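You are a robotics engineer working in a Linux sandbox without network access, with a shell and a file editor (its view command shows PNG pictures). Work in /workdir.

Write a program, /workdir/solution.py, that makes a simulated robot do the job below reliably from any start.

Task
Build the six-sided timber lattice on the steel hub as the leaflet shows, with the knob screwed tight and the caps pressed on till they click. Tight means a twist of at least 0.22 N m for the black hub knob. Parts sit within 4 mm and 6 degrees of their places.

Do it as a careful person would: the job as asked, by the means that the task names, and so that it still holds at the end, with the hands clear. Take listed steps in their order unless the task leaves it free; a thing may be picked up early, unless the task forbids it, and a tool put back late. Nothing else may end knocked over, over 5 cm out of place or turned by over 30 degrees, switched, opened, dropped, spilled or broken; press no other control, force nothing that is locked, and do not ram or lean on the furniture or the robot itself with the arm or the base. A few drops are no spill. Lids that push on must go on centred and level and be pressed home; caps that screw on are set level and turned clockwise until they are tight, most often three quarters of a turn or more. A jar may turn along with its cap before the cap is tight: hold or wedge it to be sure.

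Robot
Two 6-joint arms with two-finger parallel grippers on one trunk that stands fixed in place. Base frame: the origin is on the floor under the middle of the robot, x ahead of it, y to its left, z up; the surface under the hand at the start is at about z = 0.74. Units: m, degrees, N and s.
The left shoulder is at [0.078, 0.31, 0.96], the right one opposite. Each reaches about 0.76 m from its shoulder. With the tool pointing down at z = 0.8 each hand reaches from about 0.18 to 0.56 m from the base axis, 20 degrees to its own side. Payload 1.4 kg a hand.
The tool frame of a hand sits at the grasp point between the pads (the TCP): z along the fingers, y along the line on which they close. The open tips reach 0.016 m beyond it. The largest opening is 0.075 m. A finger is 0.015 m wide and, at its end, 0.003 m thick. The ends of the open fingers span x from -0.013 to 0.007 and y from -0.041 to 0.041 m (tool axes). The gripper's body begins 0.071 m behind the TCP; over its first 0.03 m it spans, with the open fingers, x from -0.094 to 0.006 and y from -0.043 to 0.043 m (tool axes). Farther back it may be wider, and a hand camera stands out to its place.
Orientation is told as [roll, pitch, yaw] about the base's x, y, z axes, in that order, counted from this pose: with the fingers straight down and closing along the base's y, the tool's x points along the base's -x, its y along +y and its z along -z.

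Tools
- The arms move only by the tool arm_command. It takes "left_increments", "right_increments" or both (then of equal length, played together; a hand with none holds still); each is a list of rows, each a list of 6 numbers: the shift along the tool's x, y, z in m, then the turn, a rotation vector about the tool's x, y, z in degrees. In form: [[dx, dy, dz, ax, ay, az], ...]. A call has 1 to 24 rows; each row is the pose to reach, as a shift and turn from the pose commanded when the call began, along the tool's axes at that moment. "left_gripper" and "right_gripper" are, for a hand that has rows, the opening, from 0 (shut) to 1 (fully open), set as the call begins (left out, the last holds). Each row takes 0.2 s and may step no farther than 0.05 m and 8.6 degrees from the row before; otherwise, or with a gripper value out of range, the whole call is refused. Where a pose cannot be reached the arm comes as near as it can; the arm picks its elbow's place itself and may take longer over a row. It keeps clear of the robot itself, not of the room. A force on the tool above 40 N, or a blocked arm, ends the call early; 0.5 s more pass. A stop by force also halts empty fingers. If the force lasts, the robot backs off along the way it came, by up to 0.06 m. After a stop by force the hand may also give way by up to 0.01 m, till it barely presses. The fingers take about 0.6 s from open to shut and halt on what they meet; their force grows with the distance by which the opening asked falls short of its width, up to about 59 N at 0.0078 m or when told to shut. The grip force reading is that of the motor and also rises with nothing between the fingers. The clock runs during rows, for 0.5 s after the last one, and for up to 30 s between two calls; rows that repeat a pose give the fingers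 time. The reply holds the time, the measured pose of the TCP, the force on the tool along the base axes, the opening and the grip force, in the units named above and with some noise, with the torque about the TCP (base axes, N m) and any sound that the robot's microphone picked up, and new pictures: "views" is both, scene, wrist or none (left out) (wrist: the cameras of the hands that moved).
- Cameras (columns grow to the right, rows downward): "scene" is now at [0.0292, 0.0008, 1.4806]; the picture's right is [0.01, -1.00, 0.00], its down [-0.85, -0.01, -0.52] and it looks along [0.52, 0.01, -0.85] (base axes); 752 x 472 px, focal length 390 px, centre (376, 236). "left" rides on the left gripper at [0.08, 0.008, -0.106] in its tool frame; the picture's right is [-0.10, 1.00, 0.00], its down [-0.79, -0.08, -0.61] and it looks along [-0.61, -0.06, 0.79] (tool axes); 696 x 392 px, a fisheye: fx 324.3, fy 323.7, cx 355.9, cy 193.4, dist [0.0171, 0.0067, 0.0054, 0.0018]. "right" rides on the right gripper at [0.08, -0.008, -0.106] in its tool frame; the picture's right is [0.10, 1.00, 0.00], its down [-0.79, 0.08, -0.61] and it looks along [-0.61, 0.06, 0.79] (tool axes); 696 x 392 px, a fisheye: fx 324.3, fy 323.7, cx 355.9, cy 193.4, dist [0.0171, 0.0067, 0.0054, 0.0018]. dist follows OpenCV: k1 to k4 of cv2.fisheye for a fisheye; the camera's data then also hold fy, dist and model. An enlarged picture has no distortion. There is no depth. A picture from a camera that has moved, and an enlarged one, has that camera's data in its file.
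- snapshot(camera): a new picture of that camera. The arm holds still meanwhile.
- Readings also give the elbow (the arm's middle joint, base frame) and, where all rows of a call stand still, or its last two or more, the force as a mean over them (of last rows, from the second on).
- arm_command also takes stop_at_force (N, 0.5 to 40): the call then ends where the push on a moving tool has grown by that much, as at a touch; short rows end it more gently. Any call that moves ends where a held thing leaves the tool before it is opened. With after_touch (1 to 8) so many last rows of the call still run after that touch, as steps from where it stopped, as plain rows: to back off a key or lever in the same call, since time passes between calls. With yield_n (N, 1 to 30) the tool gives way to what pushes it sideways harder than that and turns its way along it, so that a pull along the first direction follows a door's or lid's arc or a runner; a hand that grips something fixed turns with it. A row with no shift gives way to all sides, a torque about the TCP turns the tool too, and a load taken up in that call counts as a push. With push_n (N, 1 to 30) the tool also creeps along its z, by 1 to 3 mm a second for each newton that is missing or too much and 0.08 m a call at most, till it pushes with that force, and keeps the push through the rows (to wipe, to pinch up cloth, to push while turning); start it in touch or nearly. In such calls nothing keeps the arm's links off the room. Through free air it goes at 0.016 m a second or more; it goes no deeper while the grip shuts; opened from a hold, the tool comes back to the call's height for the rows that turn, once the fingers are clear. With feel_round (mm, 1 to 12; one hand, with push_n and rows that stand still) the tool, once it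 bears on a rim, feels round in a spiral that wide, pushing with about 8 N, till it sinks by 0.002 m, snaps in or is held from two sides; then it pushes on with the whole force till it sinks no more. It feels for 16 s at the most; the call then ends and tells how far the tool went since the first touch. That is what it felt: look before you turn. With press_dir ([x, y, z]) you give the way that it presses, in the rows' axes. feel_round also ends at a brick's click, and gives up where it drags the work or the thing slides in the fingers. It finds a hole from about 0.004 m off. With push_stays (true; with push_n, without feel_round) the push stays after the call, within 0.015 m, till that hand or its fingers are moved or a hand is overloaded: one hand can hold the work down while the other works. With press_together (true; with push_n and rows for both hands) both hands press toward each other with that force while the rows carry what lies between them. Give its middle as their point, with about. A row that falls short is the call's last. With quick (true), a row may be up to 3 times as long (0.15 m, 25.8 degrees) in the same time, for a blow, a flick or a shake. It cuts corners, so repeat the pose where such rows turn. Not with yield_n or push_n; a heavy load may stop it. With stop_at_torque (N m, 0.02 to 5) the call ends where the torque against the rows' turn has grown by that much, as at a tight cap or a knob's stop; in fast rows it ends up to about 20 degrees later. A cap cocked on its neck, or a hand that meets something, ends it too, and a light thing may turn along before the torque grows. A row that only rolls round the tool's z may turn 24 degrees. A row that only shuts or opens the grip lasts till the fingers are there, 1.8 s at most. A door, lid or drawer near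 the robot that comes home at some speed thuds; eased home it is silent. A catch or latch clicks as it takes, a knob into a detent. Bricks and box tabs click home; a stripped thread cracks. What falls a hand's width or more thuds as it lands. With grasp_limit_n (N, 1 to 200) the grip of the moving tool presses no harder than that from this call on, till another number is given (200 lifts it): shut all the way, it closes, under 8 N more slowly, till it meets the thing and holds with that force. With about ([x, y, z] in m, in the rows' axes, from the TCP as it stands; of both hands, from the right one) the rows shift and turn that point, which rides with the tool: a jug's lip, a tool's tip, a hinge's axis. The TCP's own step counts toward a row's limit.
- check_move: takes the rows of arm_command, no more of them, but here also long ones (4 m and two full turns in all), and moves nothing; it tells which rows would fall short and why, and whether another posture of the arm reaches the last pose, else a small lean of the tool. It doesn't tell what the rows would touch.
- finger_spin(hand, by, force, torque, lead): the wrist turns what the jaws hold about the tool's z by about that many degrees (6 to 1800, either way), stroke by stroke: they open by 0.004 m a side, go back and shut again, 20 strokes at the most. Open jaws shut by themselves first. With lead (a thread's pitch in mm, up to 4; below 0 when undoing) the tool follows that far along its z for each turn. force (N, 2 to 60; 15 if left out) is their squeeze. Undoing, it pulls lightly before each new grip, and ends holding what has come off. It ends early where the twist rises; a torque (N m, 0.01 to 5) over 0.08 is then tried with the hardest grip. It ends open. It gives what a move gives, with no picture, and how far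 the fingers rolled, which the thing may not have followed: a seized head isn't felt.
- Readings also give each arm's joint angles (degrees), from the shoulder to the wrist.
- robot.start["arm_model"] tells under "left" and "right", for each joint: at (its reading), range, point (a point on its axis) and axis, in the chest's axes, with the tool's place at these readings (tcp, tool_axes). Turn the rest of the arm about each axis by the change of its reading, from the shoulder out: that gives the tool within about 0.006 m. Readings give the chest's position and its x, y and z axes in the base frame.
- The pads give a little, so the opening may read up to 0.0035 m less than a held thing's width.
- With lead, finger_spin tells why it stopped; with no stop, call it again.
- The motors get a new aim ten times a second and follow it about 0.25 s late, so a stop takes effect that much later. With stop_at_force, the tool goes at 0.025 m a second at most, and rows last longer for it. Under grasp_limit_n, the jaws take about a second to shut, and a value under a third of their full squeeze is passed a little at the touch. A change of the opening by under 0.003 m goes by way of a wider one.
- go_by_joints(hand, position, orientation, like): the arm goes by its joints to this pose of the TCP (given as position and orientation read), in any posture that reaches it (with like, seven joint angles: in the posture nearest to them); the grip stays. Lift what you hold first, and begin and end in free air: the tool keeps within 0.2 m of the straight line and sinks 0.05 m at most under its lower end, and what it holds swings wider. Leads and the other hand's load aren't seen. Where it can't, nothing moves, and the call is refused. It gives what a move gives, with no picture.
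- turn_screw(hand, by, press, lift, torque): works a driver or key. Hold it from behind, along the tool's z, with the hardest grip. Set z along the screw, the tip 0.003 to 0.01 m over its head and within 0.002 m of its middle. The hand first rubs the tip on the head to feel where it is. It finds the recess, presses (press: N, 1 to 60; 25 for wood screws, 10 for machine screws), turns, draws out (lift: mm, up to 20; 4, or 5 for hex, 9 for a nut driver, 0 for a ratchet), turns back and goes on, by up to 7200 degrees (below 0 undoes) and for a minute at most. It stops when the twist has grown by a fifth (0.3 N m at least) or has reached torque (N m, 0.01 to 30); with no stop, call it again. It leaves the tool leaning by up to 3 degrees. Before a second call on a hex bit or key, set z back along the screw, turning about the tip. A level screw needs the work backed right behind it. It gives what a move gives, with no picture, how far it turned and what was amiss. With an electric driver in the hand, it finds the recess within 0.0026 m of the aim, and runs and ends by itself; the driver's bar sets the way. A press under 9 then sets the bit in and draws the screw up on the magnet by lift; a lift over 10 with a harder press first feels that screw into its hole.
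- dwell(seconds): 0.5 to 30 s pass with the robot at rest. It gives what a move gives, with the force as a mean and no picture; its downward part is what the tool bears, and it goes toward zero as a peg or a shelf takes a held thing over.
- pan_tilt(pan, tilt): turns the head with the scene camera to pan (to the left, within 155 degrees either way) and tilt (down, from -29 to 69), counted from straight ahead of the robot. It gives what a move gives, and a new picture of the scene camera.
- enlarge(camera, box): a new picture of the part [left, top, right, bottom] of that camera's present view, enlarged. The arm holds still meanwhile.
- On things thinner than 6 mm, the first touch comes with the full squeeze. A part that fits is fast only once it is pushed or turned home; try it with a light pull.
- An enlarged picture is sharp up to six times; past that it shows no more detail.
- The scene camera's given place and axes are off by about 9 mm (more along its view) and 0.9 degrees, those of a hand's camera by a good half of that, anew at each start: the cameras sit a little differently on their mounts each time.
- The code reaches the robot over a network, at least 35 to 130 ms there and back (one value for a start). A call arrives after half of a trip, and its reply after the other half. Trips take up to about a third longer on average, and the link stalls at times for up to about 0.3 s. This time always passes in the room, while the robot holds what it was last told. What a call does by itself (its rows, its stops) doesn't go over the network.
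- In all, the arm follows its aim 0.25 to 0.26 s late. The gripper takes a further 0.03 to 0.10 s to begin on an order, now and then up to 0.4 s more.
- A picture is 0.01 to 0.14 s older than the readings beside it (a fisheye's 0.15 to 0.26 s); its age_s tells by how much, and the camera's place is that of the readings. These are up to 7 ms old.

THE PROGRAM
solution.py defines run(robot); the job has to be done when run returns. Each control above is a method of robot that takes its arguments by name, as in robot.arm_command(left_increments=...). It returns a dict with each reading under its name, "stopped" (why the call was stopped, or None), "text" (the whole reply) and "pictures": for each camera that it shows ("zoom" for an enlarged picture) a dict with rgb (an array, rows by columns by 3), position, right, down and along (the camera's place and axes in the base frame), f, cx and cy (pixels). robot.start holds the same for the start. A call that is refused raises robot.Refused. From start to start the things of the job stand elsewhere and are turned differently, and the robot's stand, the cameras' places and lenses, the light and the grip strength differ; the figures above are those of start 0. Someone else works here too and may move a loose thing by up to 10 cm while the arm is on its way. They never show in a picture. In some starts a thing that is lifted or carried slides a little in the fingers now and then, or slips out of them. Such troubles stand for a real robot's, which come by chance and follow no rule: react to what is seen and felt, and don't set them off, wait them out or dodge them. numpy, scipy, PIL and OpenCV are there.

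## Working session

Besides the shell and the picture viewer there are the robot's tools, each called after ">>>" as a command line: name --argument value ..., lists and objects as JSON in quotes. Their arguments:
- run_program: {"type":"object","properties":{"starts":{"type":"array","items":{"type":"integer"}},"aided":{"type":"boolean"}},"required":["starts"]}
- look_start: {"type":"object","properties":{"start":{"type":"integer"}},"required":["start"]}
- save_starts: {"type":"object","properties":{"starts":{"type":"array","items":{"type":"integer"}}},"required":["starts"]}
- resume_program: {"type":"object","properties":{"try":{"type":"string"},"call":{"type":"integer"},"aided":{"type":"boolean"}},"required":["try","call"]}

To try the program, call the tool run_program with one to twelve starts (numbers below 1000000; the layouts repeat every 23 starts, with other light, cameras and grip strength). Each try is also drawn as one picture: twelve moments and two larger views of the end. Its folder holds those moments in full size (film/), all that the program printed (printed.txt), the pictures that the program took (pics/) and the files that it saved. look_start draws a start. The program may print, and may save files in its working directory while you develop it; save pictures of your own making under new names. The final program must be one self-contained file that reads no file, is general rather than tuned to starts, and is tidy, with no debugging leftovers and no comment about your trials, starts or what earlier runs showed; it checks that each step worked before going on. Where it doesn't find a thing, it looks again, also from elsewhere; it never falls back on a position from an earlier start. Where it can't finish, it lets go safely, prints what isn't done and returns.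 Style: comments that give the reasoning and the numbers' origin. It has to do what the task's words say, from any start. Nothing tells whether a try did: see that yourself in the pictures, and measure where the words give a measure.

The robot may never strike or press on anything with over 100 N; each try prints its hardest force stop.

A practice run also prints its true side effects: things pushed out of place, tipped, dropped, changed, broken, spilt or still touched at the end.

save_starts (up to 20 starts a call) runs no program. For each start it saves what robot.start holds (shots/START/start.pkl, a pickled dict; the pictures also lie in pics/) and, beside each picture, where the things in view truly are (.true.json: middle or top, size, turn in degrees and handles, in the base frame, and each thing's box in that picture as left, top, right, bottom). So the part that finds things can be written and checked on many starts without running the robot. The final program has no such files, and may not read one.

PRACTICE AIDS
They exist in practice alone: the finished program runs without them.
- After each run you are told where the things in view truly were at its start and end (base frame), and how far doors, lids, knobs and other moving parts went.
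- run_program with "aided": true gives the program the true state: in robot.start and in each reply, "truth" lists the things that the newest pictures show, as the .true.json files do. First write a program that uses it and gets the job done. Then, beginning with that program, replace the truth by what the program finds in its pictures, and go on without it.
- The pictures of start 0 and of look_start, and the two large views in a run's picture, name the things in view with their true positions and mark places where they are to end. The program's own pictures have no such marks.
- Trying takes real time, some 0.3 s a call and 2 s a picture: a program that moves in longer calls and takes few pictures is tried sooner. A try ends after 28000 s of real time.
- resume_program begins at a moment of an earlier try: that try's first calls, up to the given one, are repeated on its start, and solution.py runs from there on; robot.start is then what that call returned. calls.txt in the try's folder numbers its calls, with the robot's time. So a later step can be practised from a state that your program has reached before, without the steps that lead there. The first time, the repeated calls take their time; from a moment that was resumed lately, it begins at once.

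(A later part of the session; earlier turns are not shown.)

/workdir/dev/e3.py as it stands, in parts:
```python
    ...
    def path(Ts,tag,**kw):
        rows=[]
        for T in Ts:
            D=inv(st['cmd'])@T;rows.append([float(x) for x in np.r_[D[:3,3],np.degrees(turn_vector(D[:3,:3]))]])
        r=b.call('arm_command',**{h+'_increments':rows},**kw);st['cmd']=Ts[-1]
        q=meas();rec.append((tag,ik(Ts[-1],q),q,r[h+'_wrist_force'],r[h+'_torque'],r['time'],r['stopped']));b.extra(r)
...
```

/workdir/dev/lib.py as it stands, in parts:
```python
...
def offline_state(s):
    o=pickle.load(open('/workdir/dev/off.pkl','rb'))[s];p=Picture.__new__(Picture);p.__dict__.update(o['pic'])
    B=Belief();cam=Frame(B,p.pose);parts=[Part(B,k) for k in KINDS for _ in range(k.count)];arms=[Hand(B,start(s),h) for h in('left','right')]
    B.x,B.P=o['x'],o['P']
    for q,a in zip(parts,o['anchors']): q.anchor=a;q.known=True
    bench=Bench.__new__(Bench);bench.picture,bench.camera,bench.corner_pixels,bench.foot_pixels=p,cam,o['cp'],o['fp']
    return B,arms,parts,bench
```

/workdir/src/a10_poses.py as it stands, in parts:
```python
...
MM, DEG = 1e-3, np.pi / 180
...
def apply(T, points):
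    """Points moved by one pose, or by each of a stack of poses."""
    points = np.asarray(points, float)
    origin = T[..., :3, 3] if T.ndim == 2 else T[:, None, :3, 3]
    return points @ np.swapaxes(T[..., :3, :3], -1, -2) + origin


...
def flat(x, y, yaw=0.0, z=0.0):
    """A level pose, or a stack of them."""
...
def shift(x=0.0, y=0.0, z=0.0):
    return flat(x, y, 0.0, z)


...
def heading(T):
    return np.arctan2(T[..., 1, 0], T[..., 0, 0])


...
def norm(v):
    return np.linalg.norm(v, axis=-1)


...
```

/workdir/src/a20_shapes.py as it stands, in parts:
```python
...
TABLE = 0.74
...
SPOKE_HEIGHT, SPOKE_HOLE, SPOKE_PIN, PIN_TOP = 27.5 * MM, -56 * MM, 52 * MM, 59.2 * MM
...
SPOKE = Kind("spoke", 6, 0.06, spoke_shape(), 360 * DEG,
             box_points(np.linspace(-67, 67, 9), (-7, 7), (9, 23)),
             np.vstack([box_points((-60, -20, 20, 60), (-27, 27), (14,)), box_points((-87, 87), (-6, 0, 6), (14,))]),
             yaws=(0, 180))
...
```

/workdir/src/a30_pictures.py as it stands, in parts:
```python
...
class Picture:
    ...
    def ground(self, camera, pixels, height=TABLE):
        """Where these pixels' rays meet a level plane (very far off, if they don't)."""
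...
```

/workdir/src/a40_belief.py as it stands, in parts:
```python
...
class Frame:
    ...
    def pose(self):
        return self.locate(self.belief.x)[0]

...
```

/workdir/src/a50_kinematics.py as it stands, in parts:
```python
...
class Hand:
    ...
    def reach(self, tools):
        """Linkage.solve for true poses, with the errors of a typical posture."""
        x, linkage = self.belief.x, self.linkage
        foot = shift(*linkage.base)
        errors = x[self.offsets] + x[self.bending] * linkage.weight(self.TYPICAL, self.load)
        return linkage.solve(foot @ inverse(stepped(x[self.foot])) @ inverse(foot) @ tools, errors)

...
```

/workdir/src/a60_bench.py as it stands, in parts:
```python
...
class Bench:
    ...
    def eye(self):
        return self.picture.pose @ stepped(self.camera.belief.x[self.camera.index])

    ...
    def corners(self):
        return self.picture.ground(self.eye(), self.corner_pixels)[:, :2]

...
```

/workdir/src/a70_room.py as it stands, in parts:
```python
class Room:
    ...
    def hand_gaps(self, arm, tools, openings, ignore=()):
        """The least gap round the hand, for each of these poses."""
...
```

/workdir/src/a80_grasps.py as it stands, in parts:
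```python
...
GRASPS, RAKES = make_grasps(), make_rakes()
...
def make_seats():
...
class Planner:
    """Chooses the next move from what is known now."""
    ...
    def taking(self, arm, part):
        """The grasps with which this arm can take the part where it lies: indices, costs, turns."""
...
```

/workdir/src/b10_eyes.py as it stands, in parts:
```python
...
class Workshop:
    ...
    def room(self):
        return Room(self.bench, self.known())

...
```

```bash
cd /workdir; cat src/b20*; cat dev/harness.py dev/main.py dev/m1.py dev/mk.sh dev/st.py dev/lib.py dev/t_plan.py dev/mont.py dev/ed.py
```

```text
# ----------------------------------------------------------------------------
# The job
# ----------------------------------------------------------------------------

# How far above its place a part comes to rest by itself.
PROUD = {SPOKE: 0.0, LATH: 0.0, KNOB: 7.5 * MM, CAP: 3 * MM}
PITCH = 1.25 * MM   # of the stud, an M8
TIGHT = 0.3         # N m: the task's 0.22, and a third more for the error of the reading
IDLE_TWIST = 0.05   # N m that the wrist reads while it turns freely
HOLD_DOWN = 30      # N; under it the hub takes over 0.4 N m before it slips on the bench


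class Job(Workshop):
    def __init__(self, robot):
        super().__init__(robot)
        self.site = None

    def other(self, arm):
        return self.arms[1 - self.arms.index(arm)]

    def approach(self, move):
        """Look at the part from above its grasp, and go down round it."""
        arm, part = move.arm, move.part
        self.park(self.other(arm))
        before, opening = part.pose, move.width + 2 * PLAY if move.width else 0
        view = self.viewpoint(arm, part.pose @ move.grasp, 0.07, [part])
        if part not in self.see(arm, arm.travel(view, self.room(), opening, wait=3, views="wrist")):
            part.known = False
            raise Setback(f"a {part.kind.name} isn't where it was")
        if norm(apply(inverse(before) @ part.pose, part.kind.shape.points) - part.kind.shape.points).max() > 12 * MM:
            raise Setback(f"a {part.kind.name} has moved")
        tool = part.pose @ move.grasp
        arm.travel(shift(z=0.03) @ tool, self.room(), wait=1)
        arm.go(tool)
        if arm.settle(tool, 1.5 * MM, 2) > 4 * MM:
            raise Setback(f"the fingers don't get down beside a {part.kind.name}")

    def take(self, move):
        arm, part = move.arm, move.part
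        self.approach(move)
        arm.grip(0)
        if not -5 * MM < arm.opening - move.width < 4 * MM:
            part.known = False
            raise Setback(f"the fingers have missed a {part.kind.name}")
        # The pads centre the part and square it; along them, it stays where it was.
        part.hand_over(arm)
        local = inverse(move.grasp)
        doubt = np.kron(np.eye(2), abs(local[:3, :3].T)) @ spread(np.array([0.5, 2, 0.5]), np.array([2, 1, 2]))
        part.loosen(doubt)
        part.assume(local, np.kron(np.eye(2), abs(local[:3, :3].T)) @ spread(np.array([5, 0.5, 5]), np.array([1, 5, 2])))
        arm.held, arm.load = part, part.kind.mass
        arm.go(shift(z=0.03) @ arm.pose, wait=0)

    def tool_for(self, arm, place):
        return place @ inverse(arm.held.local)

    def see_held(self, arm, reply=None):
        good = self.see(arm, reply)
        if arm.held not in good:
            raise Setback(f"the {arm.held.kind.name} isn't seen in the fingers")
        return good

    def let_go(self, arm, parent):
        arm.load = 0.0
        arm.relax()
        part, arm.held = arm.held, None
        part.hand_over(parent)
        arm.grip(arm.opening + 2 * PLAY + 2 * MM)
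        return part

    def put(self, move):
        """Set the held part down on the bench."""
        arm, place = move.arm, move.place @ move.turn
        view = arm.raised(self.tool_for(arm, place), 0.035)
        self.see_held(arm, arm.travel(view, self.room(), wait=3, views="wrist"))
        tool = self.tool_for(arm, place)
        arm.go(shift(z=0.015) @ tool, shift(z=-1.5 * MM) @ tool, step=8 * MM, free=False)
        part = self.let_go(arm, None)
        x, y, _ = part.pose[:3, 3]
        part.put(flat(x, y, heading(part.pose), TABLE), None, sliding(3, 3))
        arm.go(shift(z=0.03) @ arm.pose, wait=0)

    def rake(self, move):
        arm, part = move.arm, move.part
        self.approach(move)
        pull = move.place[:3, 3] - part.pose[:3, 3]
        arm.go(shift(*pull) @ arm.pose, free=False)
        arm.go(shift(*(-0.01 * unit(pull))) @ arm.pose, shift(*(0.04 * UP - 0.01 * unit(pull))) @ arm.pose, wait=0)
        part.known = False

    def bearers(self, seat):
        """The parts whose pins a seat is on."""
        if seat.kind in (SPOKE, KNOB):
            return [self.hub]
        spokes = [other.part for other in self.seats if other.kind is SPOKE]
        return [spokes[(seat.number + k) % 6] for k in range(1 + (seat.kind is LATH))]

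    def seat_pose(self, move):
        """Where the part has to go. Laths and caps follow the pins as these truly stand."""
        seat = move.seat
        place = self.hub.pose @ seat.local
        if seat.kind in (LATH, CAP):
            pins = np.array([apply(spoke.pose, (SPOKE_PIN, 0, PIN_TOP)) for spoke in self.bearers(seat)])
            x, y, _ = pins[-1] - pins[0]
            place = flat(*pins.mean(0)[:2], np.arctan2(y, x) if seat.kind is LATH else heading(place), place[2, 3])
        return place @ move.turn

    def height(self, move):
        """How far the part's highest hole is above its place on the seat."""
        return apply(inverse(self.seat_pose(move)) @ move.part.pose, HOLES[move.part.kind])[:, 2].max()

    def line_up(self, move):
        """Bring the held part to 3 mm above where it starts onto its pins; tell the tool's pose on the seat."""
        arm, seat = move.arm, move.seat
        above = shift(z=seat.travel + 3 * MM)
        view = self.viewpoint(arm, self.tool_for(arm, self.seat_pose(move)), 0.07, self.bearers(seat))
        good = self.see_held(arm, arm.travel(view, self.room(), wait=3, views="wrist"))
        if not any(part in good for part in self.lattice()):
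            raise Setback("the lattice isn't where it was")
        tool = self.tool_for(arm, self.seat_pose(move))
        arm.travel(shift(z=0.015) @ above @ tool, self.room(), wait=0)
        self.see(arm, arm.go(above @ tool, wait=3, views="wrist"))
        tool = self.tool_for(arm, self.seat_pose(move))
        arm.settle(above @ tool, 0.8 * MM)
        self.note("lined", arm, move)
        return tool

    def slide_on(self, move):
        """Lower the held part down its pins, as far as it goes freely."""
        arm, rest = move.arm, PROUD[move.part.kind]
        for _ in range(4):
            tool = shift(z=rest) @ self.line_up(move)
            arm.go(tool, step=4 * MM, wait=0, free=False)
            self.note("down", arm, move)
            for force, stir in ((4, 0), (5, 6 * MM), (10, 6 * MM)):
                arm.press(tool, force, stir)
                self.note("pressed", arm, move)
                if self.height(move) < rest + 2 * MM:
                    break
            self.see(arm, arm.relax(views="wrist"))
            self.note("seen", arm, move)
            if self.height(move) < rest + 2.5 * MM:
                return
            arm.go(shift(z=move.seat.travel + 0.01) @ tool, wait=0)
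        raise Setback(f"a {move.part.kind.name} doesn't go onto its pin")

    def stroke(self, move, yaw, height):
        """How far the hand can turn the knob clockwise from that place on the stud."""
        angles = np.arange(41) * 5 * DEG
        tools = self.hub.pose @ flat(0, 0, yaw - angles, height) @ move.grasp
        free = (move.arm.reach(tools)[1] > 8 * DEG) & (self.room().hand_gaps(move.arm, tools, 60 * MM, [move.part]) > 0)
        return angles[max(np.argmin(np.r_[free, False]) - 1, 0)]

    def turn_knob(self, move):
        """One stroke, leaning on the knob so that the hub can't turn along; tell if it got tight."""
        arm, place = move.arm, inverse(self.hub.pose) @ move.part.pose
        yaw, height = heading(place), place[2, 3]
        stroke = self.stroke(move, yaw, height)

        def tool(angle):
            return self.hub.pose @ flat(0, 0, yaw - angle, height) @ move.grasp

        def turn_through(angles, push):
            arm.play(arm.leading([arm.reading_for(tool(angle)) for angle in angles], push))

        # Pictures tell the height to 0.5 mm; well above the spokes, the knob spins freely.
        if height - PITCH * stroke / (2 * np.pi) > SPOKE_HEIGHT + 0.8 * MM:
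            arm.press(tool(0), HOLD_DOWN / 2)
            turn_through(np.linspace(0, stroke, 36)[1:], HOLD_DOWN / 2)
            return False
        arm.press(tool(0), HOLD_DOWN)
        angle, twists = 0.0, [0.0] * 3
        # Once the flange bears, the twist grows by 0.012 N m a degree. A reading is off by
        # 0.03 N m, so three count together.
        while angle < stroke and np.mean(twists[-3:]) < TIGHT:
            step = (2 if max(twists[-2:]) > 0.1 or len(twists) < 5 else 8) * DEG
            turn_through([angle + step / 2, angle + step], HOLD_DOWN)
            angle += step
            twists.append(arm.torque[2] - IDLE_TWIST)
        say("twists", np.round(np.array(twists[3:]) * 100).astype(int), arm.force)
        return np.mean(twists[-3:]) >= TIGHT

    def regrip_knob(self, move):
        """Let the knob go, turn back, and take it where the longest stroke begins."""
        arm = move.arm
        knob = self.let_go(arm, self.hub)
        height = knob.local[2, 3]
        yaw = max(heading(knob.local) + np.arange(6) * 60 * DEG, key=lambda yaw: self.stroke(move, yaw, height))
        start = self.hub.pose @ flat(0, 0, yaw, height)
        # Of the two ways round, only the one that the wrist's joint goes is open.
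        about = arm.joints[5] - arm.reach((start @ move.grasp)[None])[0][0, 5]
        back = about + wrap(yaw - heading(knob.local) - about)
        way = [arm.reading_for(start @ spin(-angle) @ move.grasp) for angle in np.linspace(back, 0, 24)]
        knob.put(flat(0, 0, yaw, height), self.hub, spread(np.array([0.3, 0.3, 1.5]), np.array([1, 1, 3])))
        self.hub.loosen(sliding(0.5, 1), level=True)
        self.see(arm, arm.follow(way, wait=3, views="wrist"))
        say("knob", mmdeg(knob.local), mmdeg(self.hub.pose)[[0, 1, 5]])
        arm.settle(self.hub.pose @ flat(0, 0, heading(knob.local), knob.local[2, 3]) @ move.grasp, 1.5 * MM, 2)
        arm.grip(0)
        knob.hand_over(arm)
        arm.held = knob

    def screw(self, move):
        """The thread is six turns long, and a stroke is about half a turn."""
        for _ in range(25):
            if self.turn_knob(move):
                return
            self.regrip_knob(move)
        raise Setback("the knob doesn't get tight")

    def click(self, move):
        """Press the held cap home."""
        arm = move.arm
        tool = self.tool_for(arm, self.seat_pose(move))
        for force in (10, 15, 20, 25, 30):
            self.heard.clear()
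            arm.press(tool, force)
            self.note("click %d" % force, arm, move)
            if self.heard:
                break

    def mount(self, move):
        arm, seat = move.arm, move.seat
        self.slide_on(move)
        if seat.kind is KNOB:
            self.screw(move)
        if seat.kind is CAP:
            self.click(move)
        tool, turned = arm.pose, move.turn
        part = self.let_go(arm, self.hub)
        self.hub.loosen(sliding(1, 1), level=True)
        for spoke in [seat.part for seat in self.seats if seat.part and seat.kind is SPOKE and part.kind is not SPOKE]:
            spoke.loosen(sliding(0, 0.5), about=SPOKE_HOLE * X)
        place = inverse(self.hub.pose) @ self.seat_pose(move)
        if seat.kind is KNOB:
            place = flat(0, 0, heading(part.local), place[2, 3])
        part.put(place, self.hub, spread(np.array([1.5, 1.5, 4]), 2))
        seat.part, part.seat = part, seat
        arm.go(shift(z=0.03) @ arm.pose, wait=0)
        view = self.viewpoint(arm, tool, 0.07, [part])
        good = self.see(arm, arm.travel(view, self.room(), wait=3, views="wrist"))
        self.note("after %s" % (part in good), arm, move)

    def recover(self):
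        for arm in self.arms:
            if arm.held and arm.opening < 3 * MM:
                arm.held.known = False
                arm.held, arm.load = None, 0.0
                arm.grip(30 * MM)
                arm.go(arm.raised(arm.pose, 0.05))

    def plan(self):
        if self.site is None:
            self.site = Planner(self.arms, self.bench, self.parts, self.seats).choose_site()
            self.built_on = norm(self.site[:2, 3] - self.hub.pose[:2, 3]) < 1e-6
        if self.built_on:
            self.site = self.hub.pose
        return Planner(self.arms, self.bench, self.parts, self.seats, self.site).next_move()

    def step(self):
        if len(self.known()) < len(self.parts):
            self.survey()
        move = self.plan()
        self.note("move", move.arm, move)
        if not move.width:
            return self.rake(move)
        self.take(move)
        if move.seat:
            return self.mount(move)
        self.put(move)
        self.built_on |= move.part is self.hub

    def begin(self):
        self.survey()
        for arm in self.arms:
            self.calibrate(arm)
            self.park(arm)

# ---- development harness
import pickle,time,sys,os,traceback,io
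np.set_printoptions(precision=1,suppress=True,linewidth=200,floatmode='fixed')
class _P(pickle.Pickler):
    def persistent_id(s,o):
        if isinstance(o,Kind): return ('kind',(list(KINDS)+FINGERS).index(o))
        if isinstance(o,type) and o.__name__ in globals() and globals()[o.__name__] is o and o.__module__ in('<run_path>','__main__','lib','builtins_') : return ('cls',o.__name__)
        if o is _G.get('robot'): return ('robot',0)
        if getattr(o,'__name__','')=='call' and hasattr(o,'__self__'): return ('call',0)
        if isinstance(o,Sight): return ('none',0)
class _U(pickle.Unpickler):
    def persistent_load(s,p):
        return {'kind':lambda:(list(KINDS)+FINGERS)[p[1]],'cls':lambda:globals()[p[1]],'robot':lambda:_G.get('robot'),'call':lambda:None,'none':lambda:None}[p[0]]()
_G={'robot':object(),'n':0,'pics':0,'err':[]}
def dump(job,name):
    p=job.bench.picture;keep=p.colour,p.hues,p.tones;p.colour=p.hues=p.tones=None
    def red(o): return (object.__new__,(type(o),),o.__dict__)
    class PP(_P):
        def reducer_override(s,o):
            if not isinstance(o,type) and globals().get(type(o).__name__) is type(o) and hasattr(o,'__dict__'): return (np.ndarray.__new__.__self__ and __import__('copyreg')._reconstructor,(type(o),object,None),o.__dict__)
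            return NotImplemented
    with open(name,'wb') as f: PP(f).dump(job)
    p.colour,p.hues,p.tones=keep
def load(name):
    job=_U(open(name,'rb')).load()
    for a in job.arms: a.call=job.call
    return job
LOG=open('log.txt','w') if os.path.basename(os.getcwd())!='dev' else sys.stdout
def say(*a): print('[%d]'%_G['n'],*a,file=LOG,flush=True)
def mmdeg(T): return step_of(T)/spread(1,1)
_call=Workshop.call
def call(self,name,**kw):
    r=_call(self,name,**kw);_G['n']+=1;_G['t']=r.get('time',_G.get('t'))
    if 'truth' in r: _G['truth']=r['truth']
    ex=[l for l in r['text'].split('\n') if not l.startswith(('time','left_','right_','chest','head pan')) and 'joints allow' not in l]
    if _G.get('v') and name!='enlarge':
        for h in ('left','right'):
            if h+'_increments' in kw or kw.get('hand')==h: say('    .',h[0],len(kw.get(h+'_increments',[])),'op %.1f ff %.0f'%(r[h+'_opening']*1e3,r[h+'_finger_force']),'F',r[h+'_wrist_force'],'M',r[h+'_torque'],'pos',np.array(r[h+'_position'])*1e3,'t',r['time'])
    if 'click' in r['text']: self.heard.append('click');say([ (k,r[k]) for k in r if 'click' in str(r[k]) and k!='text'])
    if ex and name!='enlarge': say('  >',name,' | '.join(ex)[:400])
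    return r
Workshop.call=call
_follow=Arm.follow
def follow(self,readings,wait=2,free=True,**kw):
    q0=self.linkage.angles(self.reading);r=_follow(self,readings,wait,free,**kw)
    _G['err'].append((self.name,free,wait,len(readings),self.load,q0,self.linkage.angles(readings[-1]),self.linkage.angles(self.reading),(self.reading-readings[-1])[:3,3],self.linkage.angles(readings[max(-3,-len(readings))])))
    return r
Arm.follow=follow
def shot(job,sight,good,tag):
    im=np.ascontiguousarray(sight.picture.colour[...,::-1]).astype(np.uint8);im=(255*(im/255.)**.7).astype(np.uint8)
    for t,o in sight.outlines(list(sight.visible(job.known())),job.belief.x).items():
        for p in o.pixel[::2]: cv2.circle(im,tuple(int(a) for a in np.round(p*16)),10,(0,255,0) if t in good else (0,0,255),-1,cv2.LINE_AA,4)
    cv2.putText(im,'%d %s'%(_G['n'],tag),(5,20),0,.6,(0,255,255),2);cv2.imwrite('s%04d.jpg'%_G['n'],im)
_see=Workshop.see
def see(self,arm,reply=None,*a,**kw):
    h=arm.held;l0=h.local if h else None;T0=arm.pose;hub0=self.hub.pose;t0=time.process_time()
    good=_see(self,arm,reply,*a,**kw);shot(self,self.sight,good,arm.name)
    rel=lambda T,H:inverse(H)@T
    say('  see',' '.join('%s%d'%(t.kind.name[0].upper() if t is h else t.kind.name[0],o.quality*100) for t,o in good.items()),'| arm',(arm.pose-T0)[:3,3]*1e3,'hub',(self.hub.pose-hub0)[:2,3]*1e3,*(('held',mmdeg(inverse(l0)@h.local)) if h else ()),'%.1fs'%(time.process_time()-t0))
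    return good
Workshop.see=see
def note(self,tag,arm,move):
    p=move.part
    if tag=='move':
        say('MOVE',p.kind.name,self.parts.index(p),arm.name,'seat %d'%move.seat.number if move.seat else 'to %s'%(move.place[:2,3]*1e3),'from',p.pose[:2,3]*1e3,'tilt %.0f'%(np.arccos(np.clip(-move.grasp[2,2],-1,1))/DEG),'at',move.grasp[:3,3]*1e3,'w %.0f cost %.1f t %s'%(move.width*1e3,move.cost,_G['t']))
    else: say(' ',tag,'off',mmdeg(inverse(self.seat_pose(move))@p.pose),'F',arm.force,'op %.1f'%(arm.opening*1e3))
Job.note=note
def begin(robot,state=None):
    _G['robot']=robot
    if state:
        job=load(state);_G['n']=int(state.split('_')[-1][:-4])
        robot.start.setdefault('pictures',{}).update(pickle.load(open('/workdir/shots/0/start.pkl','rb'))['pictures']);_G['t']=0
        return job
    job=Job(robot);job.begin();say('begun',len(job.known()));return job
def steps(job,until=lambda job:False,most=60,setbacks=1):
    try:
        for k in range(most):
            dump(job,'state_%d.pkl'%_G['n'])
            if until(job) or all(s.part for s in job.seats): break
            try: job.step()
            except Setback as e:
                say('SETBACK',e);print('SETBACK',_G['n'],e);setbacks-=1
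                if setbacks<=0: break
                job.recover()
    finally: pickle.dump(_G['err'],open('err.pkl','wb'));print('calls',_G['n'],'cpu %.0f'%time.process_time(),'seated',sum(s.part is not None for s in job.seats))
def run(robot):
    job=begin(robot);_G['v']=0
    steps(job,lambda j:all(s.part for s in j.seats if s.kind is SPOKE),setbacks=4)
def run(robot):
    job=begin(robot,'/workdir/runs/018_start2/state_662.pkl')
    steps(job,setbacks=2)
#!/bin/sh
cd /workdir; cat src/a*.py src/b*.py dev/harness.py ${1:-dev/main.py} > solution.py; python3 -m pyflakes solution.py 2>/dev/null | head; python3 -c "compile(open('solution.py').read(),'s','exec')"
from lib import *
__name__='lib'
for _f in sorted(glob.glob('/workdir/src/b*.py'))+['/workdir/dev/harness.py']: exec(compile(open(_f).read(),_f,'exec'))
import lib
lib.__dict__.update({k:v for k,v in globals().items() if k not in lib.__dict__ and not k.startswith('__')})
class FakeRobot: start=start(0)
_G['robot']=FakeRobot()
import glob,pickle,sys,json,os,time
for _f in sorted(glob.glob('/workdir/src/a*.py')): exec(compile(open(_f).read(),_f,'exec'))
np.set_printoptions(precision=4,suppress=True,linewidth=170)
def shots(run):
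    S=pickle.load(open(f'{run}/shots.pkl','rb'))
    for k,s in enumerate(S):
        s['data']=[dict(c,rgb=cv2.imread(f'{run}/v{k:03d}_{i}.png')[...,::-1].copy()) for i,c in enumerate(s['cams'])]
    return S
def draw(rgb,outs,scale=1,col=(0,255,0),im=None):
    if im is None: im=cv2.resize(np.ascontiguousarray(rgb[...,::-1]),None,fx=scale,fy=scale,interpolation=cv2.INTER_CUBIC)
    for o in outs:
        for p in o.pixel: cv2.circle(im,tuple(int(a) for a in np.round(((p+.5)*scale-.5)*16)),12,col,-1,cv2.LINE_AA,4)
    return im
def tile(ims,cols,out='/tmp/m.png',w=None):
    if w: ims=[cv2.resize(i,(w,i.shape[0]*w//i.shape[1]),interpolation=cv2.INTER_AREA) for i in ims]
    H=max(i.shape[0] for i in ims);W=max(i.shape[1] for i in ims)
    M=np.zeros((H*((len(ims)+cols-1)//cols),W*cols,3),np.uint8)
    for k,i in enumerate(ims): M[k//cols*H:k//cols*H+i.shape[0],k%cols*W:k%cols*W+i.shape[1]]=i
    cv2.imwrite(out,M)
def start(s): return pickle.load(open(f'/workdir/shots/{s}/start.pkl','rb'))
def offline_survey(s):
    S=shots(f'/workdir/runs/008_start{s}');D=S[4]['data'];p=Picture(D[0]);b=p.bench_hues(p.pose,None);p.classify(b)
    B=Belief();cam=Frame(B,p.pose,None,spread(np.array([7,7,11]),.7));parts=[Part(B,k) for k in KINDS for _ in range(k.count)]
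    bench=Bench(p,cam);Z=[Picture(d) for d in D[1:]];[z.classify(z.bench_hues(z.pose,b)) for z in Z]
    for kind in KINDS:
        cam.anchor=p.pose
        known=[q for q in parts if q.known];pl=Sight(p,cam,known).spot(kind,bench.in_view,kind.count+2);pix=[bench.pixels(T[:3,3]) for T in pl]
        for px,T in zip(pix,pl):
            free=[q for q in parts if q.kind is kind and not q.known]
            if not free: continue
            T[:3,3]=p.ground(bench.eye(),px)
            def off(z): cam.anchor=z.pose;return norm((z.project(apply(inverse(cam.pose),T[:3,3]))/(z.width,z.height)-.5))
            z=min(Z,key=off);cam.anchor=z.pose
            sg=Sight(z,cam,[q for q in parts if q.known]);sg.GOOD=.2;sg.identify(free[0],T)
    cam.anchor=p.pose
    return S,B,cam,parts,bench
def offline_state(s):
    o=pickle.load(open('/workdir/dev/off.pkl','rb'))[s];p=Picture.__new__(Picture);p.__dict__.update(o['pic'])
    B=Belief();cam=Frame(B,p.pose);parts=[Part(B,k) for k in KINDS for _ in range(k.count)];arms=[Hand(B,start(s),h) for h in('left','right')]
    B.x,B.P=o['x'],o['P']
    for q,a in zip(parts,o['anchors']): q.anchor=a;q.known=True
    bench=Bench.__new__(Bench);bench.picture,bench.camera,bench.corner_pixels,bench.foot_pixels=p,cam,o['cp'],o['fp']
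    return B,arms,parts,bench
from lib import *
print({k.name:(len(g.tools),g.seating.sum()) for k,g in GRASPS.items()})
for s in map(int,sys.argv[1:]):
    t0=time.time();B,arms,parts,bench=offline_state(s);seats=make_seats();hub=parts[0]
    site=Planner(arms,bench,parts,seats).choose_site();log=[];t1=time.time()
    for n in range(45):
        if all(q.part for q in seats): break
        pl=Planner(arms,bench,parts,seats,site);m=pl.next_move()
        if m is None:
            kind=[q for q in seats if not q.part][0].kind
            bad=[q for q in pl.loose if q.kind is kind] if pl.hub_in_place() else [hub]
            q=bad[0];a=min(arms,key=lambda a:norm(a.linkage.base[:2]-q.pose[:2,3]));d=q.pose[:2,3]-a.linkage.base[:2]
            log.append('!!%s r%.2f a%d n%s'%(q.kind.name,norm(d),wrap(heading(q.pose)-np.arctan2(d[1],d[0]))/DEG,[len(pl.taking(a,q)[0]) for a in arms]))
            if q is hub: break
            st=[x for x in seats if not x.part][0];st.part,q.seat=q,st;q.put(st.local,hub);continue
        tilt=np.arccos(np.clip(-m.grasp[2,2],-1,1))/DEG
        log.append('%s%s%s%d%s'%(m.part.kind.name[0],m.arm.name[0].upper(),'' if m.seat else '>' if m.width else '~',round(m.cost),'/%d'%round(tilt) if tilt>30 else ''))
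        if m.seat: m.seat.part,m.part.seat=m.part,m.seat;m.part.put(m.seat.local@m.turn,hub)
        else: m.part.put(m.place@m.turn,None)
        if m.part is hub: site=hub.pose
    print(s,site[:2,3].round(2),round(heading(site)/DEG)%60,len(log),'t%.0f+%.0f'%(t1-t0,time.time()-t1),*log,flush=True)
import sys
from PIL import Image, ImageDraw
def mont(files,cols,out,w=None):
    ims=[Image.open(f).convert('RGB') for f in files]
    if w: ims=[i.resize((w,int(i.height*w/i.width)),Image.LANCZOS) for i in ims]
    W=max(i.width for i in ims);H=max(i.height for i in ims)
    M=Image.new('RGB',(W*cols,H*((len(ims)+cols-1)//cols)))
    for k,(i,f) in enumerate(zip(ims,files)):
        ImageDraw.Draw(i).text((3,3),f.split('/')[-1],fill=(255,255,0));M.paste(i,((k%cols)*W,(k//cols)*H))
    M.save(out)
if __name__=='__main__': mont(sys.argv[3:],int(sys.argv[1]),'/tmp/m.png',int(sys.argv[2]) or None)
def sub(f,a,b):
    f='/workdir/'+f;s=open(f).read();assert s.count(a)==1,(f,a[:60],s.count(a));open(f,'w').write(s.replace(a,b))
def cut(f,a,b,new):
    f='/workdir/'+f;s=open(f).read();assert s.count(a)==1,(f,a,s.count(a));i=s.index(a);j=s.index(b,i+1) if b else len(s);open(f,'w').write(s[:i]+new+s[j:])
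```

```bash
cd /workdir; for r in runs/01[3-9]* runs/02*; do echo $r $(ls -l --time-style=+%H:%M $r/log.txt $r/calls.txt 2>/dev/null| awk '{print $6}') $(ls -l --time-style=+%H:%M $r/state_* | awk '{print $6}' | sort | sed -n '1p;$p') $(wc -l < $r/calls.txt) $(tail -1 $r/calls.txt | cut -c1-60) $(head -c 200 $r/printed.txt | tr '\n' ' '); done; nproc; free -g; df -h /workdir | tail -1
```

```text
runs/013_start1 00:00 19:48 110 110 285.0 s arm_command
runs/014_start0 00:00 20:04 19:54 20:04 196 196 493.1 s arm_command calls 196 cpu 92 seated 6
runs/014_start2 00:00 20:09 19:54 20:09 259 259 667.5 s arm_command SETBACK 84 the fingers have missed a cap calls 259 cpu 135 seated 6
runs/015_start2 00:00 20:23 20:23 20:23 282 282 719.8 s arm_command
runs/016_start2 00:00 20:34 274 274 719.7 s enlarge
runs/017_start2 00:00 20:50 20:39 20:49 429 429 1031.1 s arm_command
runs/018_start2 00:00 21:21 21:06 21:21 662 662 1376.1 s arm_command
runs/019_start0 00:00 21:57 21:32 21:33 672 672 1374.7 s arm_command SETBACK 672 the knob doesn't get tight calls 672 cpu 74 seated 6
runs/020_start0 00:00 22:18 21:59 22:00 446 446 1194.5 s arm_command SETBACK 446 the knob doesn't get tight calls 446 cpu 70 seated 6
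runs/021_start2 00:00 22:56 22:33 22:55 896 896 1939.8 s arm_command SETBACK 894 the left arm was stopped: stopped in row 12 (left hand): the arm was blocked; the commanded pose is now the measured one SETBACK 896 the right hand has no clear way calls 896 cpu 90 seated
2
               total        used        free      shared  buff/cache   available
Mem:               3           0           3           0           0           3
Swap:              0           0           0
/dev/vda        252G  2.1G   80G   3% /ls: cannot access 'runs/013_start1/state_*': No such file or directory
ls: cannot access 'runs/016_start2/state_*': No such file or directory
```

```bash
cd /workdir; grep -v "^\[.*    \." runs/021_start2/log.txt | tail -48 | cut -c1-170
```

```text
[831]   see C76 l96 s64 s70 l96 s81 l93 c73 | arm [-0.3 -0.5  0.2] hub [0.1 0.1] held [ 0.5 -0.7 -0.6  0.0  1.9  0.1] 1.2s
[833]   see C73 l95 l71 s96 s65 k64 l92 s84 c76 | arm [0.8 0.5 0.0] hub [-0.1 -0.0] held [ 0.3 -0.2 -0.4  0.1  0.3 -0.0] 1.2s
[836]   lined off [ 0.4 -0.5 13.9 -0.3  0.0  0.0] F [-0.7  0.8 -0.8] op 17.4
[837]   down off [ 1.1  1.0  4.9 -0.2 -0.3  0.2] F [ 4.8 -3.3 -0.1] op 17.4
[838]   > arm_command heard: snap
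[838]   pressed off [ 0.0 -0.0  0.0  0.1  0.0 -0.0] F [-1.3  1.4  1.9] op 17.4
[839]   see C73 l69 l63 s96 s73 k62 l88 s84 c80 | arm [-0.1 -0.2 -0.1] hub [0.0 0.1] held [ 0.3 -0.2 -0.3  0.0 -0.0 -0.0] 0.9s
[839]   seen off [ 0.7 -0.4  0.2  0.1 -0.0 -0.0] F [ 0.1 -0.2  0.6] op 17.4
[840]   click 10 off [-0.3 -0.4 -0.8 -0.0 -0.2 -0.0] F [ 2.8 -0.9 10.1] op 17.4
[841]   click 15 off [-0.3  0.1 -1.2  0.2  0.2 -0.0] F [-2.8  1.2 14.0] op 17.4
[842]   click 20 off [-0.7  0.7 -1.7  0.2  0.2 -0.0] F [-1.6  0.7 18.9] op 17.4
[843]   click 25 off [-1.2  0.5 -2.1  0.4  0.5 -0.1] F [-1.9  1.1 23.5] op 17.4
[844]   click 30 off [-3.6  2.7 -6.0  0.8  1.1 -0.1] F [-1.6  1.2 27.2] op 17.4
[848]   see c74 l91 l50 s87 k55 s75 l94 s62 c66 | arm [-0.3  0.4 -0.2] hub [ 0.2 -0.1] 1.2s
[848]   after True off [-0.7  0.4  2.7 -1.1 -1.1  0.0] F [-3.3  1.9 -1.0] op 31.8
[848] MOVE cap 17 right seat 4 from [ 364.3 -219.9] tilt 12 at [-1.6 -1.6 19.5] w 19 cost 2.9 t 1820.4
[852]   see l62 l79 s89 s84 s98 k89 l96 s90 c78 c87 | arm [-0.4  0.1 -0.5] hub [0.0 0.2] 1.5s
[857]   see C84 l98 l71 s80 c82 k87 s97 l96 s82 c73 | arm [-0.1  0.0  0.4] hub [-0.0  0.2] held [ 0.0  0.5 -0.6  0.1  1.3  0.0] 0.8s
[859]   see C86 l95 l82 s90 c87 s95 k68 l94 s87 c81 | arm [-0.1 -0.3 -0.5] hub [-0.0  0.1] held [ 0.2  0.3 -0.3 -0.0 -0.1  0.0] 1.0s
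[862]   lined off [-0.9  0.3 12.4 -0.2  0.2 -0.1] F [-2.8 -1.4 -0.6] op 17.3
[863]   down off [ 0.4 -0.4  4.9 -0.1  0.1  0.2] F [0.4 0.6 1.2] op 17.3
[864]   pressed off [-0.6 -0.5  0.9 -0.1  0.3  0.2] F [-0.5  0.3  3.0] op 17.3
[865]   see C86 l98 l83 s91 s98 c85 k74 l95 s90 c81 | arm [-0.2  0.3  0.3] hub [ 0.0 -0.0] held [ 0.1  0.2 -0.2 -0.0 -0.0  0.0] 1.0s
[865]   seen off [ 0.0  0.0  1.8 -0.1  0.1  0.2] F [2.3 2.3 2.3] op 17.3
[866]   > arm_command heard: snap
[866]   click 10 off [-1.7  0.5 -1.0  0.0  0.2  0.2] F [ 1.9  1.2 10.4] op 17.3
[870]   see c76 l63 l57 s95 c79 k86 s89 l94 c87 | arm [-0.1  0.1  0.0] hub [-0.1  0.3] 0.9s
[870]   after True off [-0.5 -0.2  2.6  1.1 -1.3  0.0] F [4.4 3.1 0.7] op 31.4
[870] MOVE cap 19 left seat 3 from [547.6 164.8] tilt 24 at [-4.3  1.2 19.8] w 19 cost 3.4 t 1870.2
[874]   see c83 c81 l63 c78 | arm [ 0.6 -0.2  0.0] hub [-0.1 -0.1] 0.7s
[881]   see C77 l96 l97 s50 c68 s58 l95 | arm [ 0.2  0.1 -0.1] hub [-0.1 -0.1] held [ 0.7 -0.3 -0.2  0.8  1.0 -0.0] 0.7s
[883]   see C81 l87 l97 s57 c70 s92 | arm [-0.4 -0.6 -0.1] hub [0.1 0.1] held [ 0.6 -0.2 -0.4  0.0  0.2 -0.0] 0.8s
[886]   lined off [ 0.3  0.6 13.2  0.1  0.1  0.1] F [ 0.7 -1.4 -0.5] op 17.1
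[887]   down off [ 0.7  0.3  3.8 -0.1 -0.1 -0.0] F [-0.1  0.4 -0.5] op 17.1
[888]   > arm_command heard: snap
[888]   pressed off [-0.1 -0.1  0.3  0.0 -0.0 -0.1] F [ 0.4 -1.2  2.5] op 17.1
[889]   see C80 l80 l97 s98 s94 c83 | arm [ 0.1  0.2 -0.2] hub [-0.0 -0.1] held [ 0.3 -0.1 -0.2  0.0  0.2  0.0] 0.7s
[889]   seen off [ 0.9 -0.1  0.8 -0.2  0.0 -0.0] F [ 4.5 -6.3  1.1] op 17.1
[890]   click 10 off [-0.6  0.9 -1.5  0.1 -0.1 -0.1] F [-0.0 -0.0 10.0] op 17.1
[891]   click 15 off [-1.1  0.7 -2.1  0.2  0.3 -0.0] F [-0.8  1.3 14.3] op 17.1
[892]   click 20 off [-2.5  0.4 -3.0  0.3  0.4 -0.2] F [ 0.5 -0.1 19.9] op 17.1
[893]   click 25 off [-5.8  1.7 -5.8  0.7  1.1 -0.1] F [-1.1  1.9 23.5] op 17.1
[894]   > arm_command stops so far: 1 | stopped in row 12 (left hand): the arm was blocked; the commanded pose is now the measured one
[894] SETBACK the left arm was stopped: stopped in row 12 (left hand): the arm was blocked; the commanded pose is now the measured one
[894] MOVE cap 19 right seat 3 from [ 363.9 -143.6] tilt 0 at [ 0.0  0.0 18.5] w 19 cost 6.0 t 1927.8
[895]   > arm_command heard: pop | stops so far: 1
[896]   > arm_command stops so far: 1
[896] SETBACK the right hand has no clear way
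```

```bash
cd /workdir; ls runs | tr '\n' ' '; echo; for r in runs/008*; do echo $r $(find $r -type f -newermt 2020-01-01 -printf '%TH:%TM:%.2TS\n' | sort | sed -n '1p;$p') $(wc -l < $r/calls.txt); done; ps aux --sort=-%cpu | head -8 | cut -c1-200
```

```text
002_start1 003_start0 004_start1 005_start1 006_start1 007_start1 007_start2 007_start4 008_start0 008_start1 008_start10 008_start11 008_start2 008_start3 008_start4 008_start5 008_start6 008_start7 008_start8 008_start9 009_start1 009_start4 010_start1 011_start1 012_start1 013_start1 014_start0 014_start2 015_start2 016_start2 017_start2 018_start2 019_start0 020_start0 021_start2 
runs/008_start0 18:36:52 18:38:20 88
runs/008_start1 18:36:55 18:38:21 88
runs/008_start10 18:36:51 18:38:17 88
runs/008_start11 18:36:48 18:38:11 88
runs/008_start2 18:36:22 18:37:47 88
runs/008_start3 18:37:23 18:38:40 88
runs/008_start4 18:36:21 18:37:51 88
runs/008_start5 18:37:24 18:38:44 88
runs/008_start6 18:36:20 18:37:48 88
runs/008_start7 18:37:22 18:38:37 88
runs/008_start8 18:37:19 18:38:32 88
runs/008_start9 18:36:22 18:37:47 88
USER       PID %CPU %MEM    VSZ   RSS TTY      STAT START   TIME COMMAND
agent     4641 33.3  0.1   7112  4216 ?        R    23:12   0:00 ps aux --sort=-%cpu
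agent     4565  4.0  0.0   5800  3144 ?        S    23:12   0:00 bash /dev/fd/3
root         1  0.5  0.3  67640 13580 ?        S<Ll 17:37   1:51 /process_api --firecracker-init --addr 0.0.0.0:2024 --max-ws-buffer-size 32768 --block-local-connections --log-vsock-port 5002 --contro
root       445  0.0  0.0   5544  1088 ?        Sl   17:37   0:03 line_io_tools/binary_backend --uid 1000 --gid 1000 --startup-timeout 60 --env {"AWS_CA_BUNDLE": "/etc/ssl/certs/ca-certificates.crt", "
root      3639  0.0  0.0      0     0 ?        I    20:34   0:01 [kworker/1:1-events]
root        15  0.0  0.0      0     0 ?        I    17:37   0:02 [rcu_preempt]
```

```bash
cd /workdir; python3 - <<'E'
import glob,os,re
for r in ['014_start0','014_start2','018_start2','021_start2']:
    fs=sorted(glob.glob(f'runs/{r}/s0*.jpg'))
    T={int(l.split()[0]):float(l.split()[1]) for l in open(f'runs/{r}/calls.txt') if l.split()[0].isdigit()}
    a,b=fs[0],fs[-1];na,nb=int(a[-8:-4]),int(b[-8:-4])
    print(r,len(fs),'calls',nb-na,'wall',round(os.path.getmtime(b)-os.path.getmtime(a)),'robot',round(T[nb]-T[na]))
E
```

```text
014_start0 36 calls 156 wall 622 robot 410
014_start2 45 calls 221 wall 924 robot 583
018_start2 17 calls 231 wall 915 robot 340
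021_start2 53 calls 225 wall 1228 robot 532
```

```bash
cd /workdir; grep -h "knob\|twist" runs/018_start2/log.txt | cut -c1-150 | tail -14; echo; grep -h "knob\|twist" runs/020_start0/log.txt | cut -c1-150 | sed -n '1,4p;22,30p'; grep -h "after" runs/021_start2/log.txt runs/014_start*/log.txt | cut -c1-75; ls runs/021_start2 | grep -v "^s[0-9t]"
```

```text
[437] knob on hub [  -0.3   -0.3   29.8    0.1    0.4 -116.4]
[450] knob on hub [  -0.2   -0.3   29.0    0.2    0.0 -115.4]
[462] knob on hub [  -0.3   -0.2   28.4   -0.1    0.3 -115.5]
[501] knob on hub [  -0.2   -0.2   27.6    0.0    0.2 -115.2]
[542] knob on hub [   0.0   -0.5   28.0    0.3    0.0 -141.4]
[584] knob on hub [   0.1   -0.5   27.8    0.3    0.1 -145.4]
[624] knob on hub [   0.1   -0.5   27.9   -0.0    0.5 -148.4]
[661] knob on hub [  -0.1   -0.5   26.8   -0.5    0.1 -151.6]

[196] MOVE knob 7 right to [ 437.9 -537.5] from [ 551.1 -553.2] tilt 24 at [-7.5  0.0 25.3] w 41 cost 5.2 t 0
[208] MOVE knob 7 right seat 0 from [ 440.6 -535.7] tilt 0 at [-3.0  0.0 24.0] w 41 cost 1.0 t 523.9
[230] knob [ -0.1  -0.1  35.1  -0.1   0.1 -90.9] [421.6  24.3  80.3]
[238] knob [ -0.2  -0.1  35.0  -0.1   0.2 -91.6] [421.7  24.1  80.2]
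[398] knob [ -0.1  -0.1  31.3   0.0  -0.1 -90.8] [422.3  23.3  79.9]
[407] knob [ -0.1  -0.1  30.9  -0.1   0.0 -91.2] [422.5  23.3  79.9]
[417] knob [ -0.1  -0.0  30.7   0.2  -0.0 -86.4] [422.6  23.2  79.9]
[425] knob [ -0.1  -0.1  30.1   0.2   0.0 -86.2] [422.5  23.2  79.7]
[435] knob [ -0.1  -0.0  30.3   0.0  -0.0 -87.1] [422.3  22.9  79.8]
[443] knob [ -0.1  -0.1  29.8  -0.2   0.1 -87.7] [422.3  23.1  79.7]
[446] SETBACK the knob doesn't get tight
[679]   after True off [ 0.1  0.2 -0.5  0.1  0.1 -0.1] F [-0.5 -0.4  0.1] o
[696]   after True off [-0.8  0.1 -0.6 -0.1 -0.1  0.2] F [-2.5 -3.8  0.0] o
[717]   after True off [ 0.2  0.3  0.0 -0.5 -0.2 -0.1] F [-0.5 -0.1  0.9] o
[735]   after True off [ 0.7  0.0  0.3 -0.3  0.2  0.1] F [1.6 1.2 0.1] op 3
[754]   after True off [ 0.4  0.2  0.6  0.0 -0.0 -0.1] F [0.5 1.4 0.5] op 3
[798]   after True off [ 0.3 -0.2 -0.0 -0.2  0.3 -0.1] F [ 4.5 -5.9  0.3] o
[823]   after True off [-0.5  0.3  3.2 -0.7 -1.6  0.0] F [-3.7  6.4 -1.4] o
[848]   after True off [-0.7  0.4  2.7 -1.1 -1.1  0.0] F [-3.3  1.9 -1.0] o
[870]   after True off [-0.5 -0.2  2.6  1.1 -1.3  0.0] F [4.4 3.1 0.7] op 3
[85]   after True off [0.2 0.3 0.1 0.1 0.1 0.1] F [-9.5  6.4 -1.0] op 35.5
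[103]   after True off [-0.8 -0.2 -1.6 -0.1  0.3  0.2] F [-1.6  1.0  0.4] o
[124]   after True off [-0.4  0.3 -0.8  0.2  0.2  0.1] F [-3.8  2.4 -0.2] o
[145]   after True off [-0.7  0.3 -0.4  0.1  0.1  0.0] F [ 0.9 -1.4 -0.2] o
[165]   after True off [ 0.0  0.3 -0.4 -0.2 -0.2  0.3] F [ 4.4 -3.0 -0.5] o
[196]   after True off [ 0.3  0.3  0.3 -0.1  0.2 -0.1] F [ 0.2  0.1 -0.8] o
[146]   after True off [ 0.3 -0.1 -0.5  0.0  0.0 -0.1] F [-1.8 -3.1  0.3] o
[166]   after True off [ 0.4  0.1 -0.4  0.2  0.1 -0.0] F [ 3.4 -3.1  0.6] o
[186]   after True off [-0.3  0.0 -0.3  0.2  0.4 -0.1] F [-5.7  5.6 -0.6] o
[206]   after True off [-0.0  0.0 -1.1 -0.3 -0.2  0.4] F [-1.0  1.6 -0.2] o
[224]   after True off [-0.5 -0.1 -0.9 -0.1  0.0 -0.2] F [-1.2  1.0  0.3] o
[259]   after True off [ 0.0  0.2  0.2 -0.0 -0.3 -0.1] F [-1.2  0.5 -0.3] o
calls.txt
err.pkl
film
film.png
log.txt
pics
printed.txt
solution.py
```

```bash
cd /workdir/dev; timeout 500 python3 t_plan.py 9 1 4
```

```text
{'hub': (32, np.int64(0)), 'spoke': (434, np.int64(59)), 'lath': (77, np.int64(42)), 'knob': (7, np.int64(1)), 'cap': (7, np.int64(6))}
9 [ 0.38 -0.06] 40 26 t3+12 lR>1 cR>1 cL>1 hR>0 sR0 sL0 sR1 sL0 sR1 !!spoke r0.70 a-62 n[0, 0] kR>2 kR0 lR0 lR0 lR1 lR0 lR~0 lR1 lR~1/36 lR1 cR2 cL2 cL2 cR3 cL3 cL3
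1 [ 0.37 -0.02] 40 24 t3+9 lR>1 lR>2 lR>2 lR>4 hL>0 sL0 sL0 sL0 sL1 sL1 sL3/36 kR0 lR0 lR1 lR2 lR0 lR0 lR1 cL2 cL2 cL2 cL3 cL3 cL3
4 [0.43 0.04] 20 27 t3+10 lR>2 lR>5 cL>1 hL>1 sL1 sL0 sL0 sL1 sR>10/46 sR0 sL>11/46 sL1 kR>7 kR1 lR1 lR1 lL3/36 lR1 lR2 lR>13/46 lR2/36 cL2 cL3 cL3 cL3 cL3 cL4/36
```

```bash
cd /workdir/dev; cat > /tmp/t9.py <<'E'
from lib import *
B,arms,parts,bench=offline_state(9);seats=make_seats()
pl=Planner(arms,bench,parts,seats,flat(.38,-.06,0,TABLE))
print(bench.corners(),bench.picture.ground(bench.eye(),bench.foot_pixels)[:,:2])
for q in parts[1:7]: print(q.pose[:2,3],round(heading(q.pose)/DEG),[len(pl.taking(a,q)[0]) for a in arms])
q=max(parts[1:7],key=lambda q:norm(q.pose[:2,3]-arms[0].linkage.base[:2]));a=arms[0]
print('pin',apply(q.pose,SPOKE_PIN*X),a.linkage.base)
for name,t in(('g',GRASPS[SPOKE]),('r',RAKES[SPOKE])):
    tools=q.pose@t.tools;j,room=a.reach(tools);k=np.argsort(-room)[:6]
    for i in k: print(name,t.tools[i][:3,3]*1e3,'tilt %.0f'%(np.arccos(-t.tools[i][2,2])/DEG),'room %.1f'%(room[i]/DEG),j[i]/DEG,'lift %.1f'%(a.reach((shift(z=.03)@tools[i])[None])[1][0]/DEG),pl.room.hand_gaps(a,tools[i][None],t.widths[i]+12*MM,[q]))
E
PYTHONPATH=. python3 /tmp/t9.py; ls ../shots/9/pics
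```

```text
000_left.json
000_left.png
000_left.true.json
000_right.json
000_right.png
000_right.true.json
000_scene.json
000_scene.png
000_scene.true.jsonTraceback (most recent call last):
  File "/tmp/t9.py", line 1, in <module>
    from lib import *
  File "/workdir/dev/lib.py", line 2, in <module>
    for _f in sorted(glob.glob('/workdir/src/a*.py')): exec(compile(open(_f).read(),_f,'exec'))
                                                       ~~~~^^^^^^^^^^^^^^^^^^^^^^^^^^^^^^^^^^^^
  File "/workdir/src/a00_head.py", line 3, in <module>
    import cv2
ModuleNotFoundError: No module named 'cv2'
```

```bash
cd /workdir/dev; echo $PYTHONPATH; cp /tmp/t9.py t9.py; python3 t9.py
```

```text
[[ 0.2322 -0.7299]
 [ 0.9386 -0.7312]
 [ 0.9367  0.4651]
 [ 0.2375  0.4713]] [[ 0.7108 -0.3345]
 [ 0.7153  0.0929]]
[ 0.5769 -0.0014] 36 [36, 44]
[0.4314 0.1129] 99 [243, 76]
[0.2879 0.2006] 101 [192, 53]
[0.5223 0.2707] -127 [215, 13]
[ 0.5201 -0.1305] -165 [42, 212]
[0.758  0.3063] -62 [0, 0]
pin [0.7827 0.2605 0.74  ] [0.0599 0.3    0.9601]
g [47.2369 -8.25   57.6292] tilt 60 room -4.0 [ 3.3317 88.194  18.545  15.4206 91.042  -1.8776] lift -8.1 [0.0195]
g [47.2369 -8.25   45.6292] tilt 60 room -6.7 [ 3.3323 90.8608 15.8136 15.4853 91.0426 -1.8772] lift -4.7 [0.0075]
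g [44.7024 -6.1234 57.6292] tilt 60 room -12.0 [ -0.9401  89.9007  14.5541  19.6366  70.1583 -14.4655] lift -12.3 [0.0195]
g [44.7024 -6.1234 45.6292] tilt 60 room -12.1 [ -0.9399  91.2095  14.5541  18.3277  70.1585 -14.4654] lift -12.1 [0.0075]
g [50.3458 -9.3816 57.6292] tilt 60 room -13.7 [  7.5268  89.793   14.5541  20.5814 111.7718  10.9657] lift -14.0 [0.0195]
g [50.3458 -9.3816 45.6292] tilt 60 room -13.8 [  7.5278  91.0925  14.5541  19.2821 111.7727  10.9663] lift -13.8 [0.0075]
r [-63.0437  23.6375  29.6632] tilt 54 room 7.1 [-5.6295 83.8127 29.6729 14.6983 91.7883 -1.1237] lift 7.2 [-0.0021]
r [-65.7203  25.1828  29.6632] tilt 54 room -9.4 [ -9.5228  90.9644  14.5541  24.4866  72.6027 -15.5456] lift -9.4 [-0.0006]
r [-33.0437  23.6375  29.6632] tilt 54 room -11.6 [-3.0081 91.147  14.5541 22.5796 93.8992  0.4337] lift -11.6 [0.0054]
r [-60.      23.1008  29.6632] tilt 54 room -11.8 [ -1.838   90.8066  14.5541  25.9513 110.7339  13.6662] lift -11.9 [0.0054]
r [-35.7203  25.1828  29.6632] tilt 54 room -14.0 [ -6.851   90.9877  14.5541  24.004   74.7108 -13.8409] lift -14.0 [0.0054]
r [-62.7063  18.5645  30.7902] tilt 46 room -15.7 [-5.5118 88.6714 14.5541 32.9637 91.5965 -0.7103] lift -16.3 [0.0106]
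```

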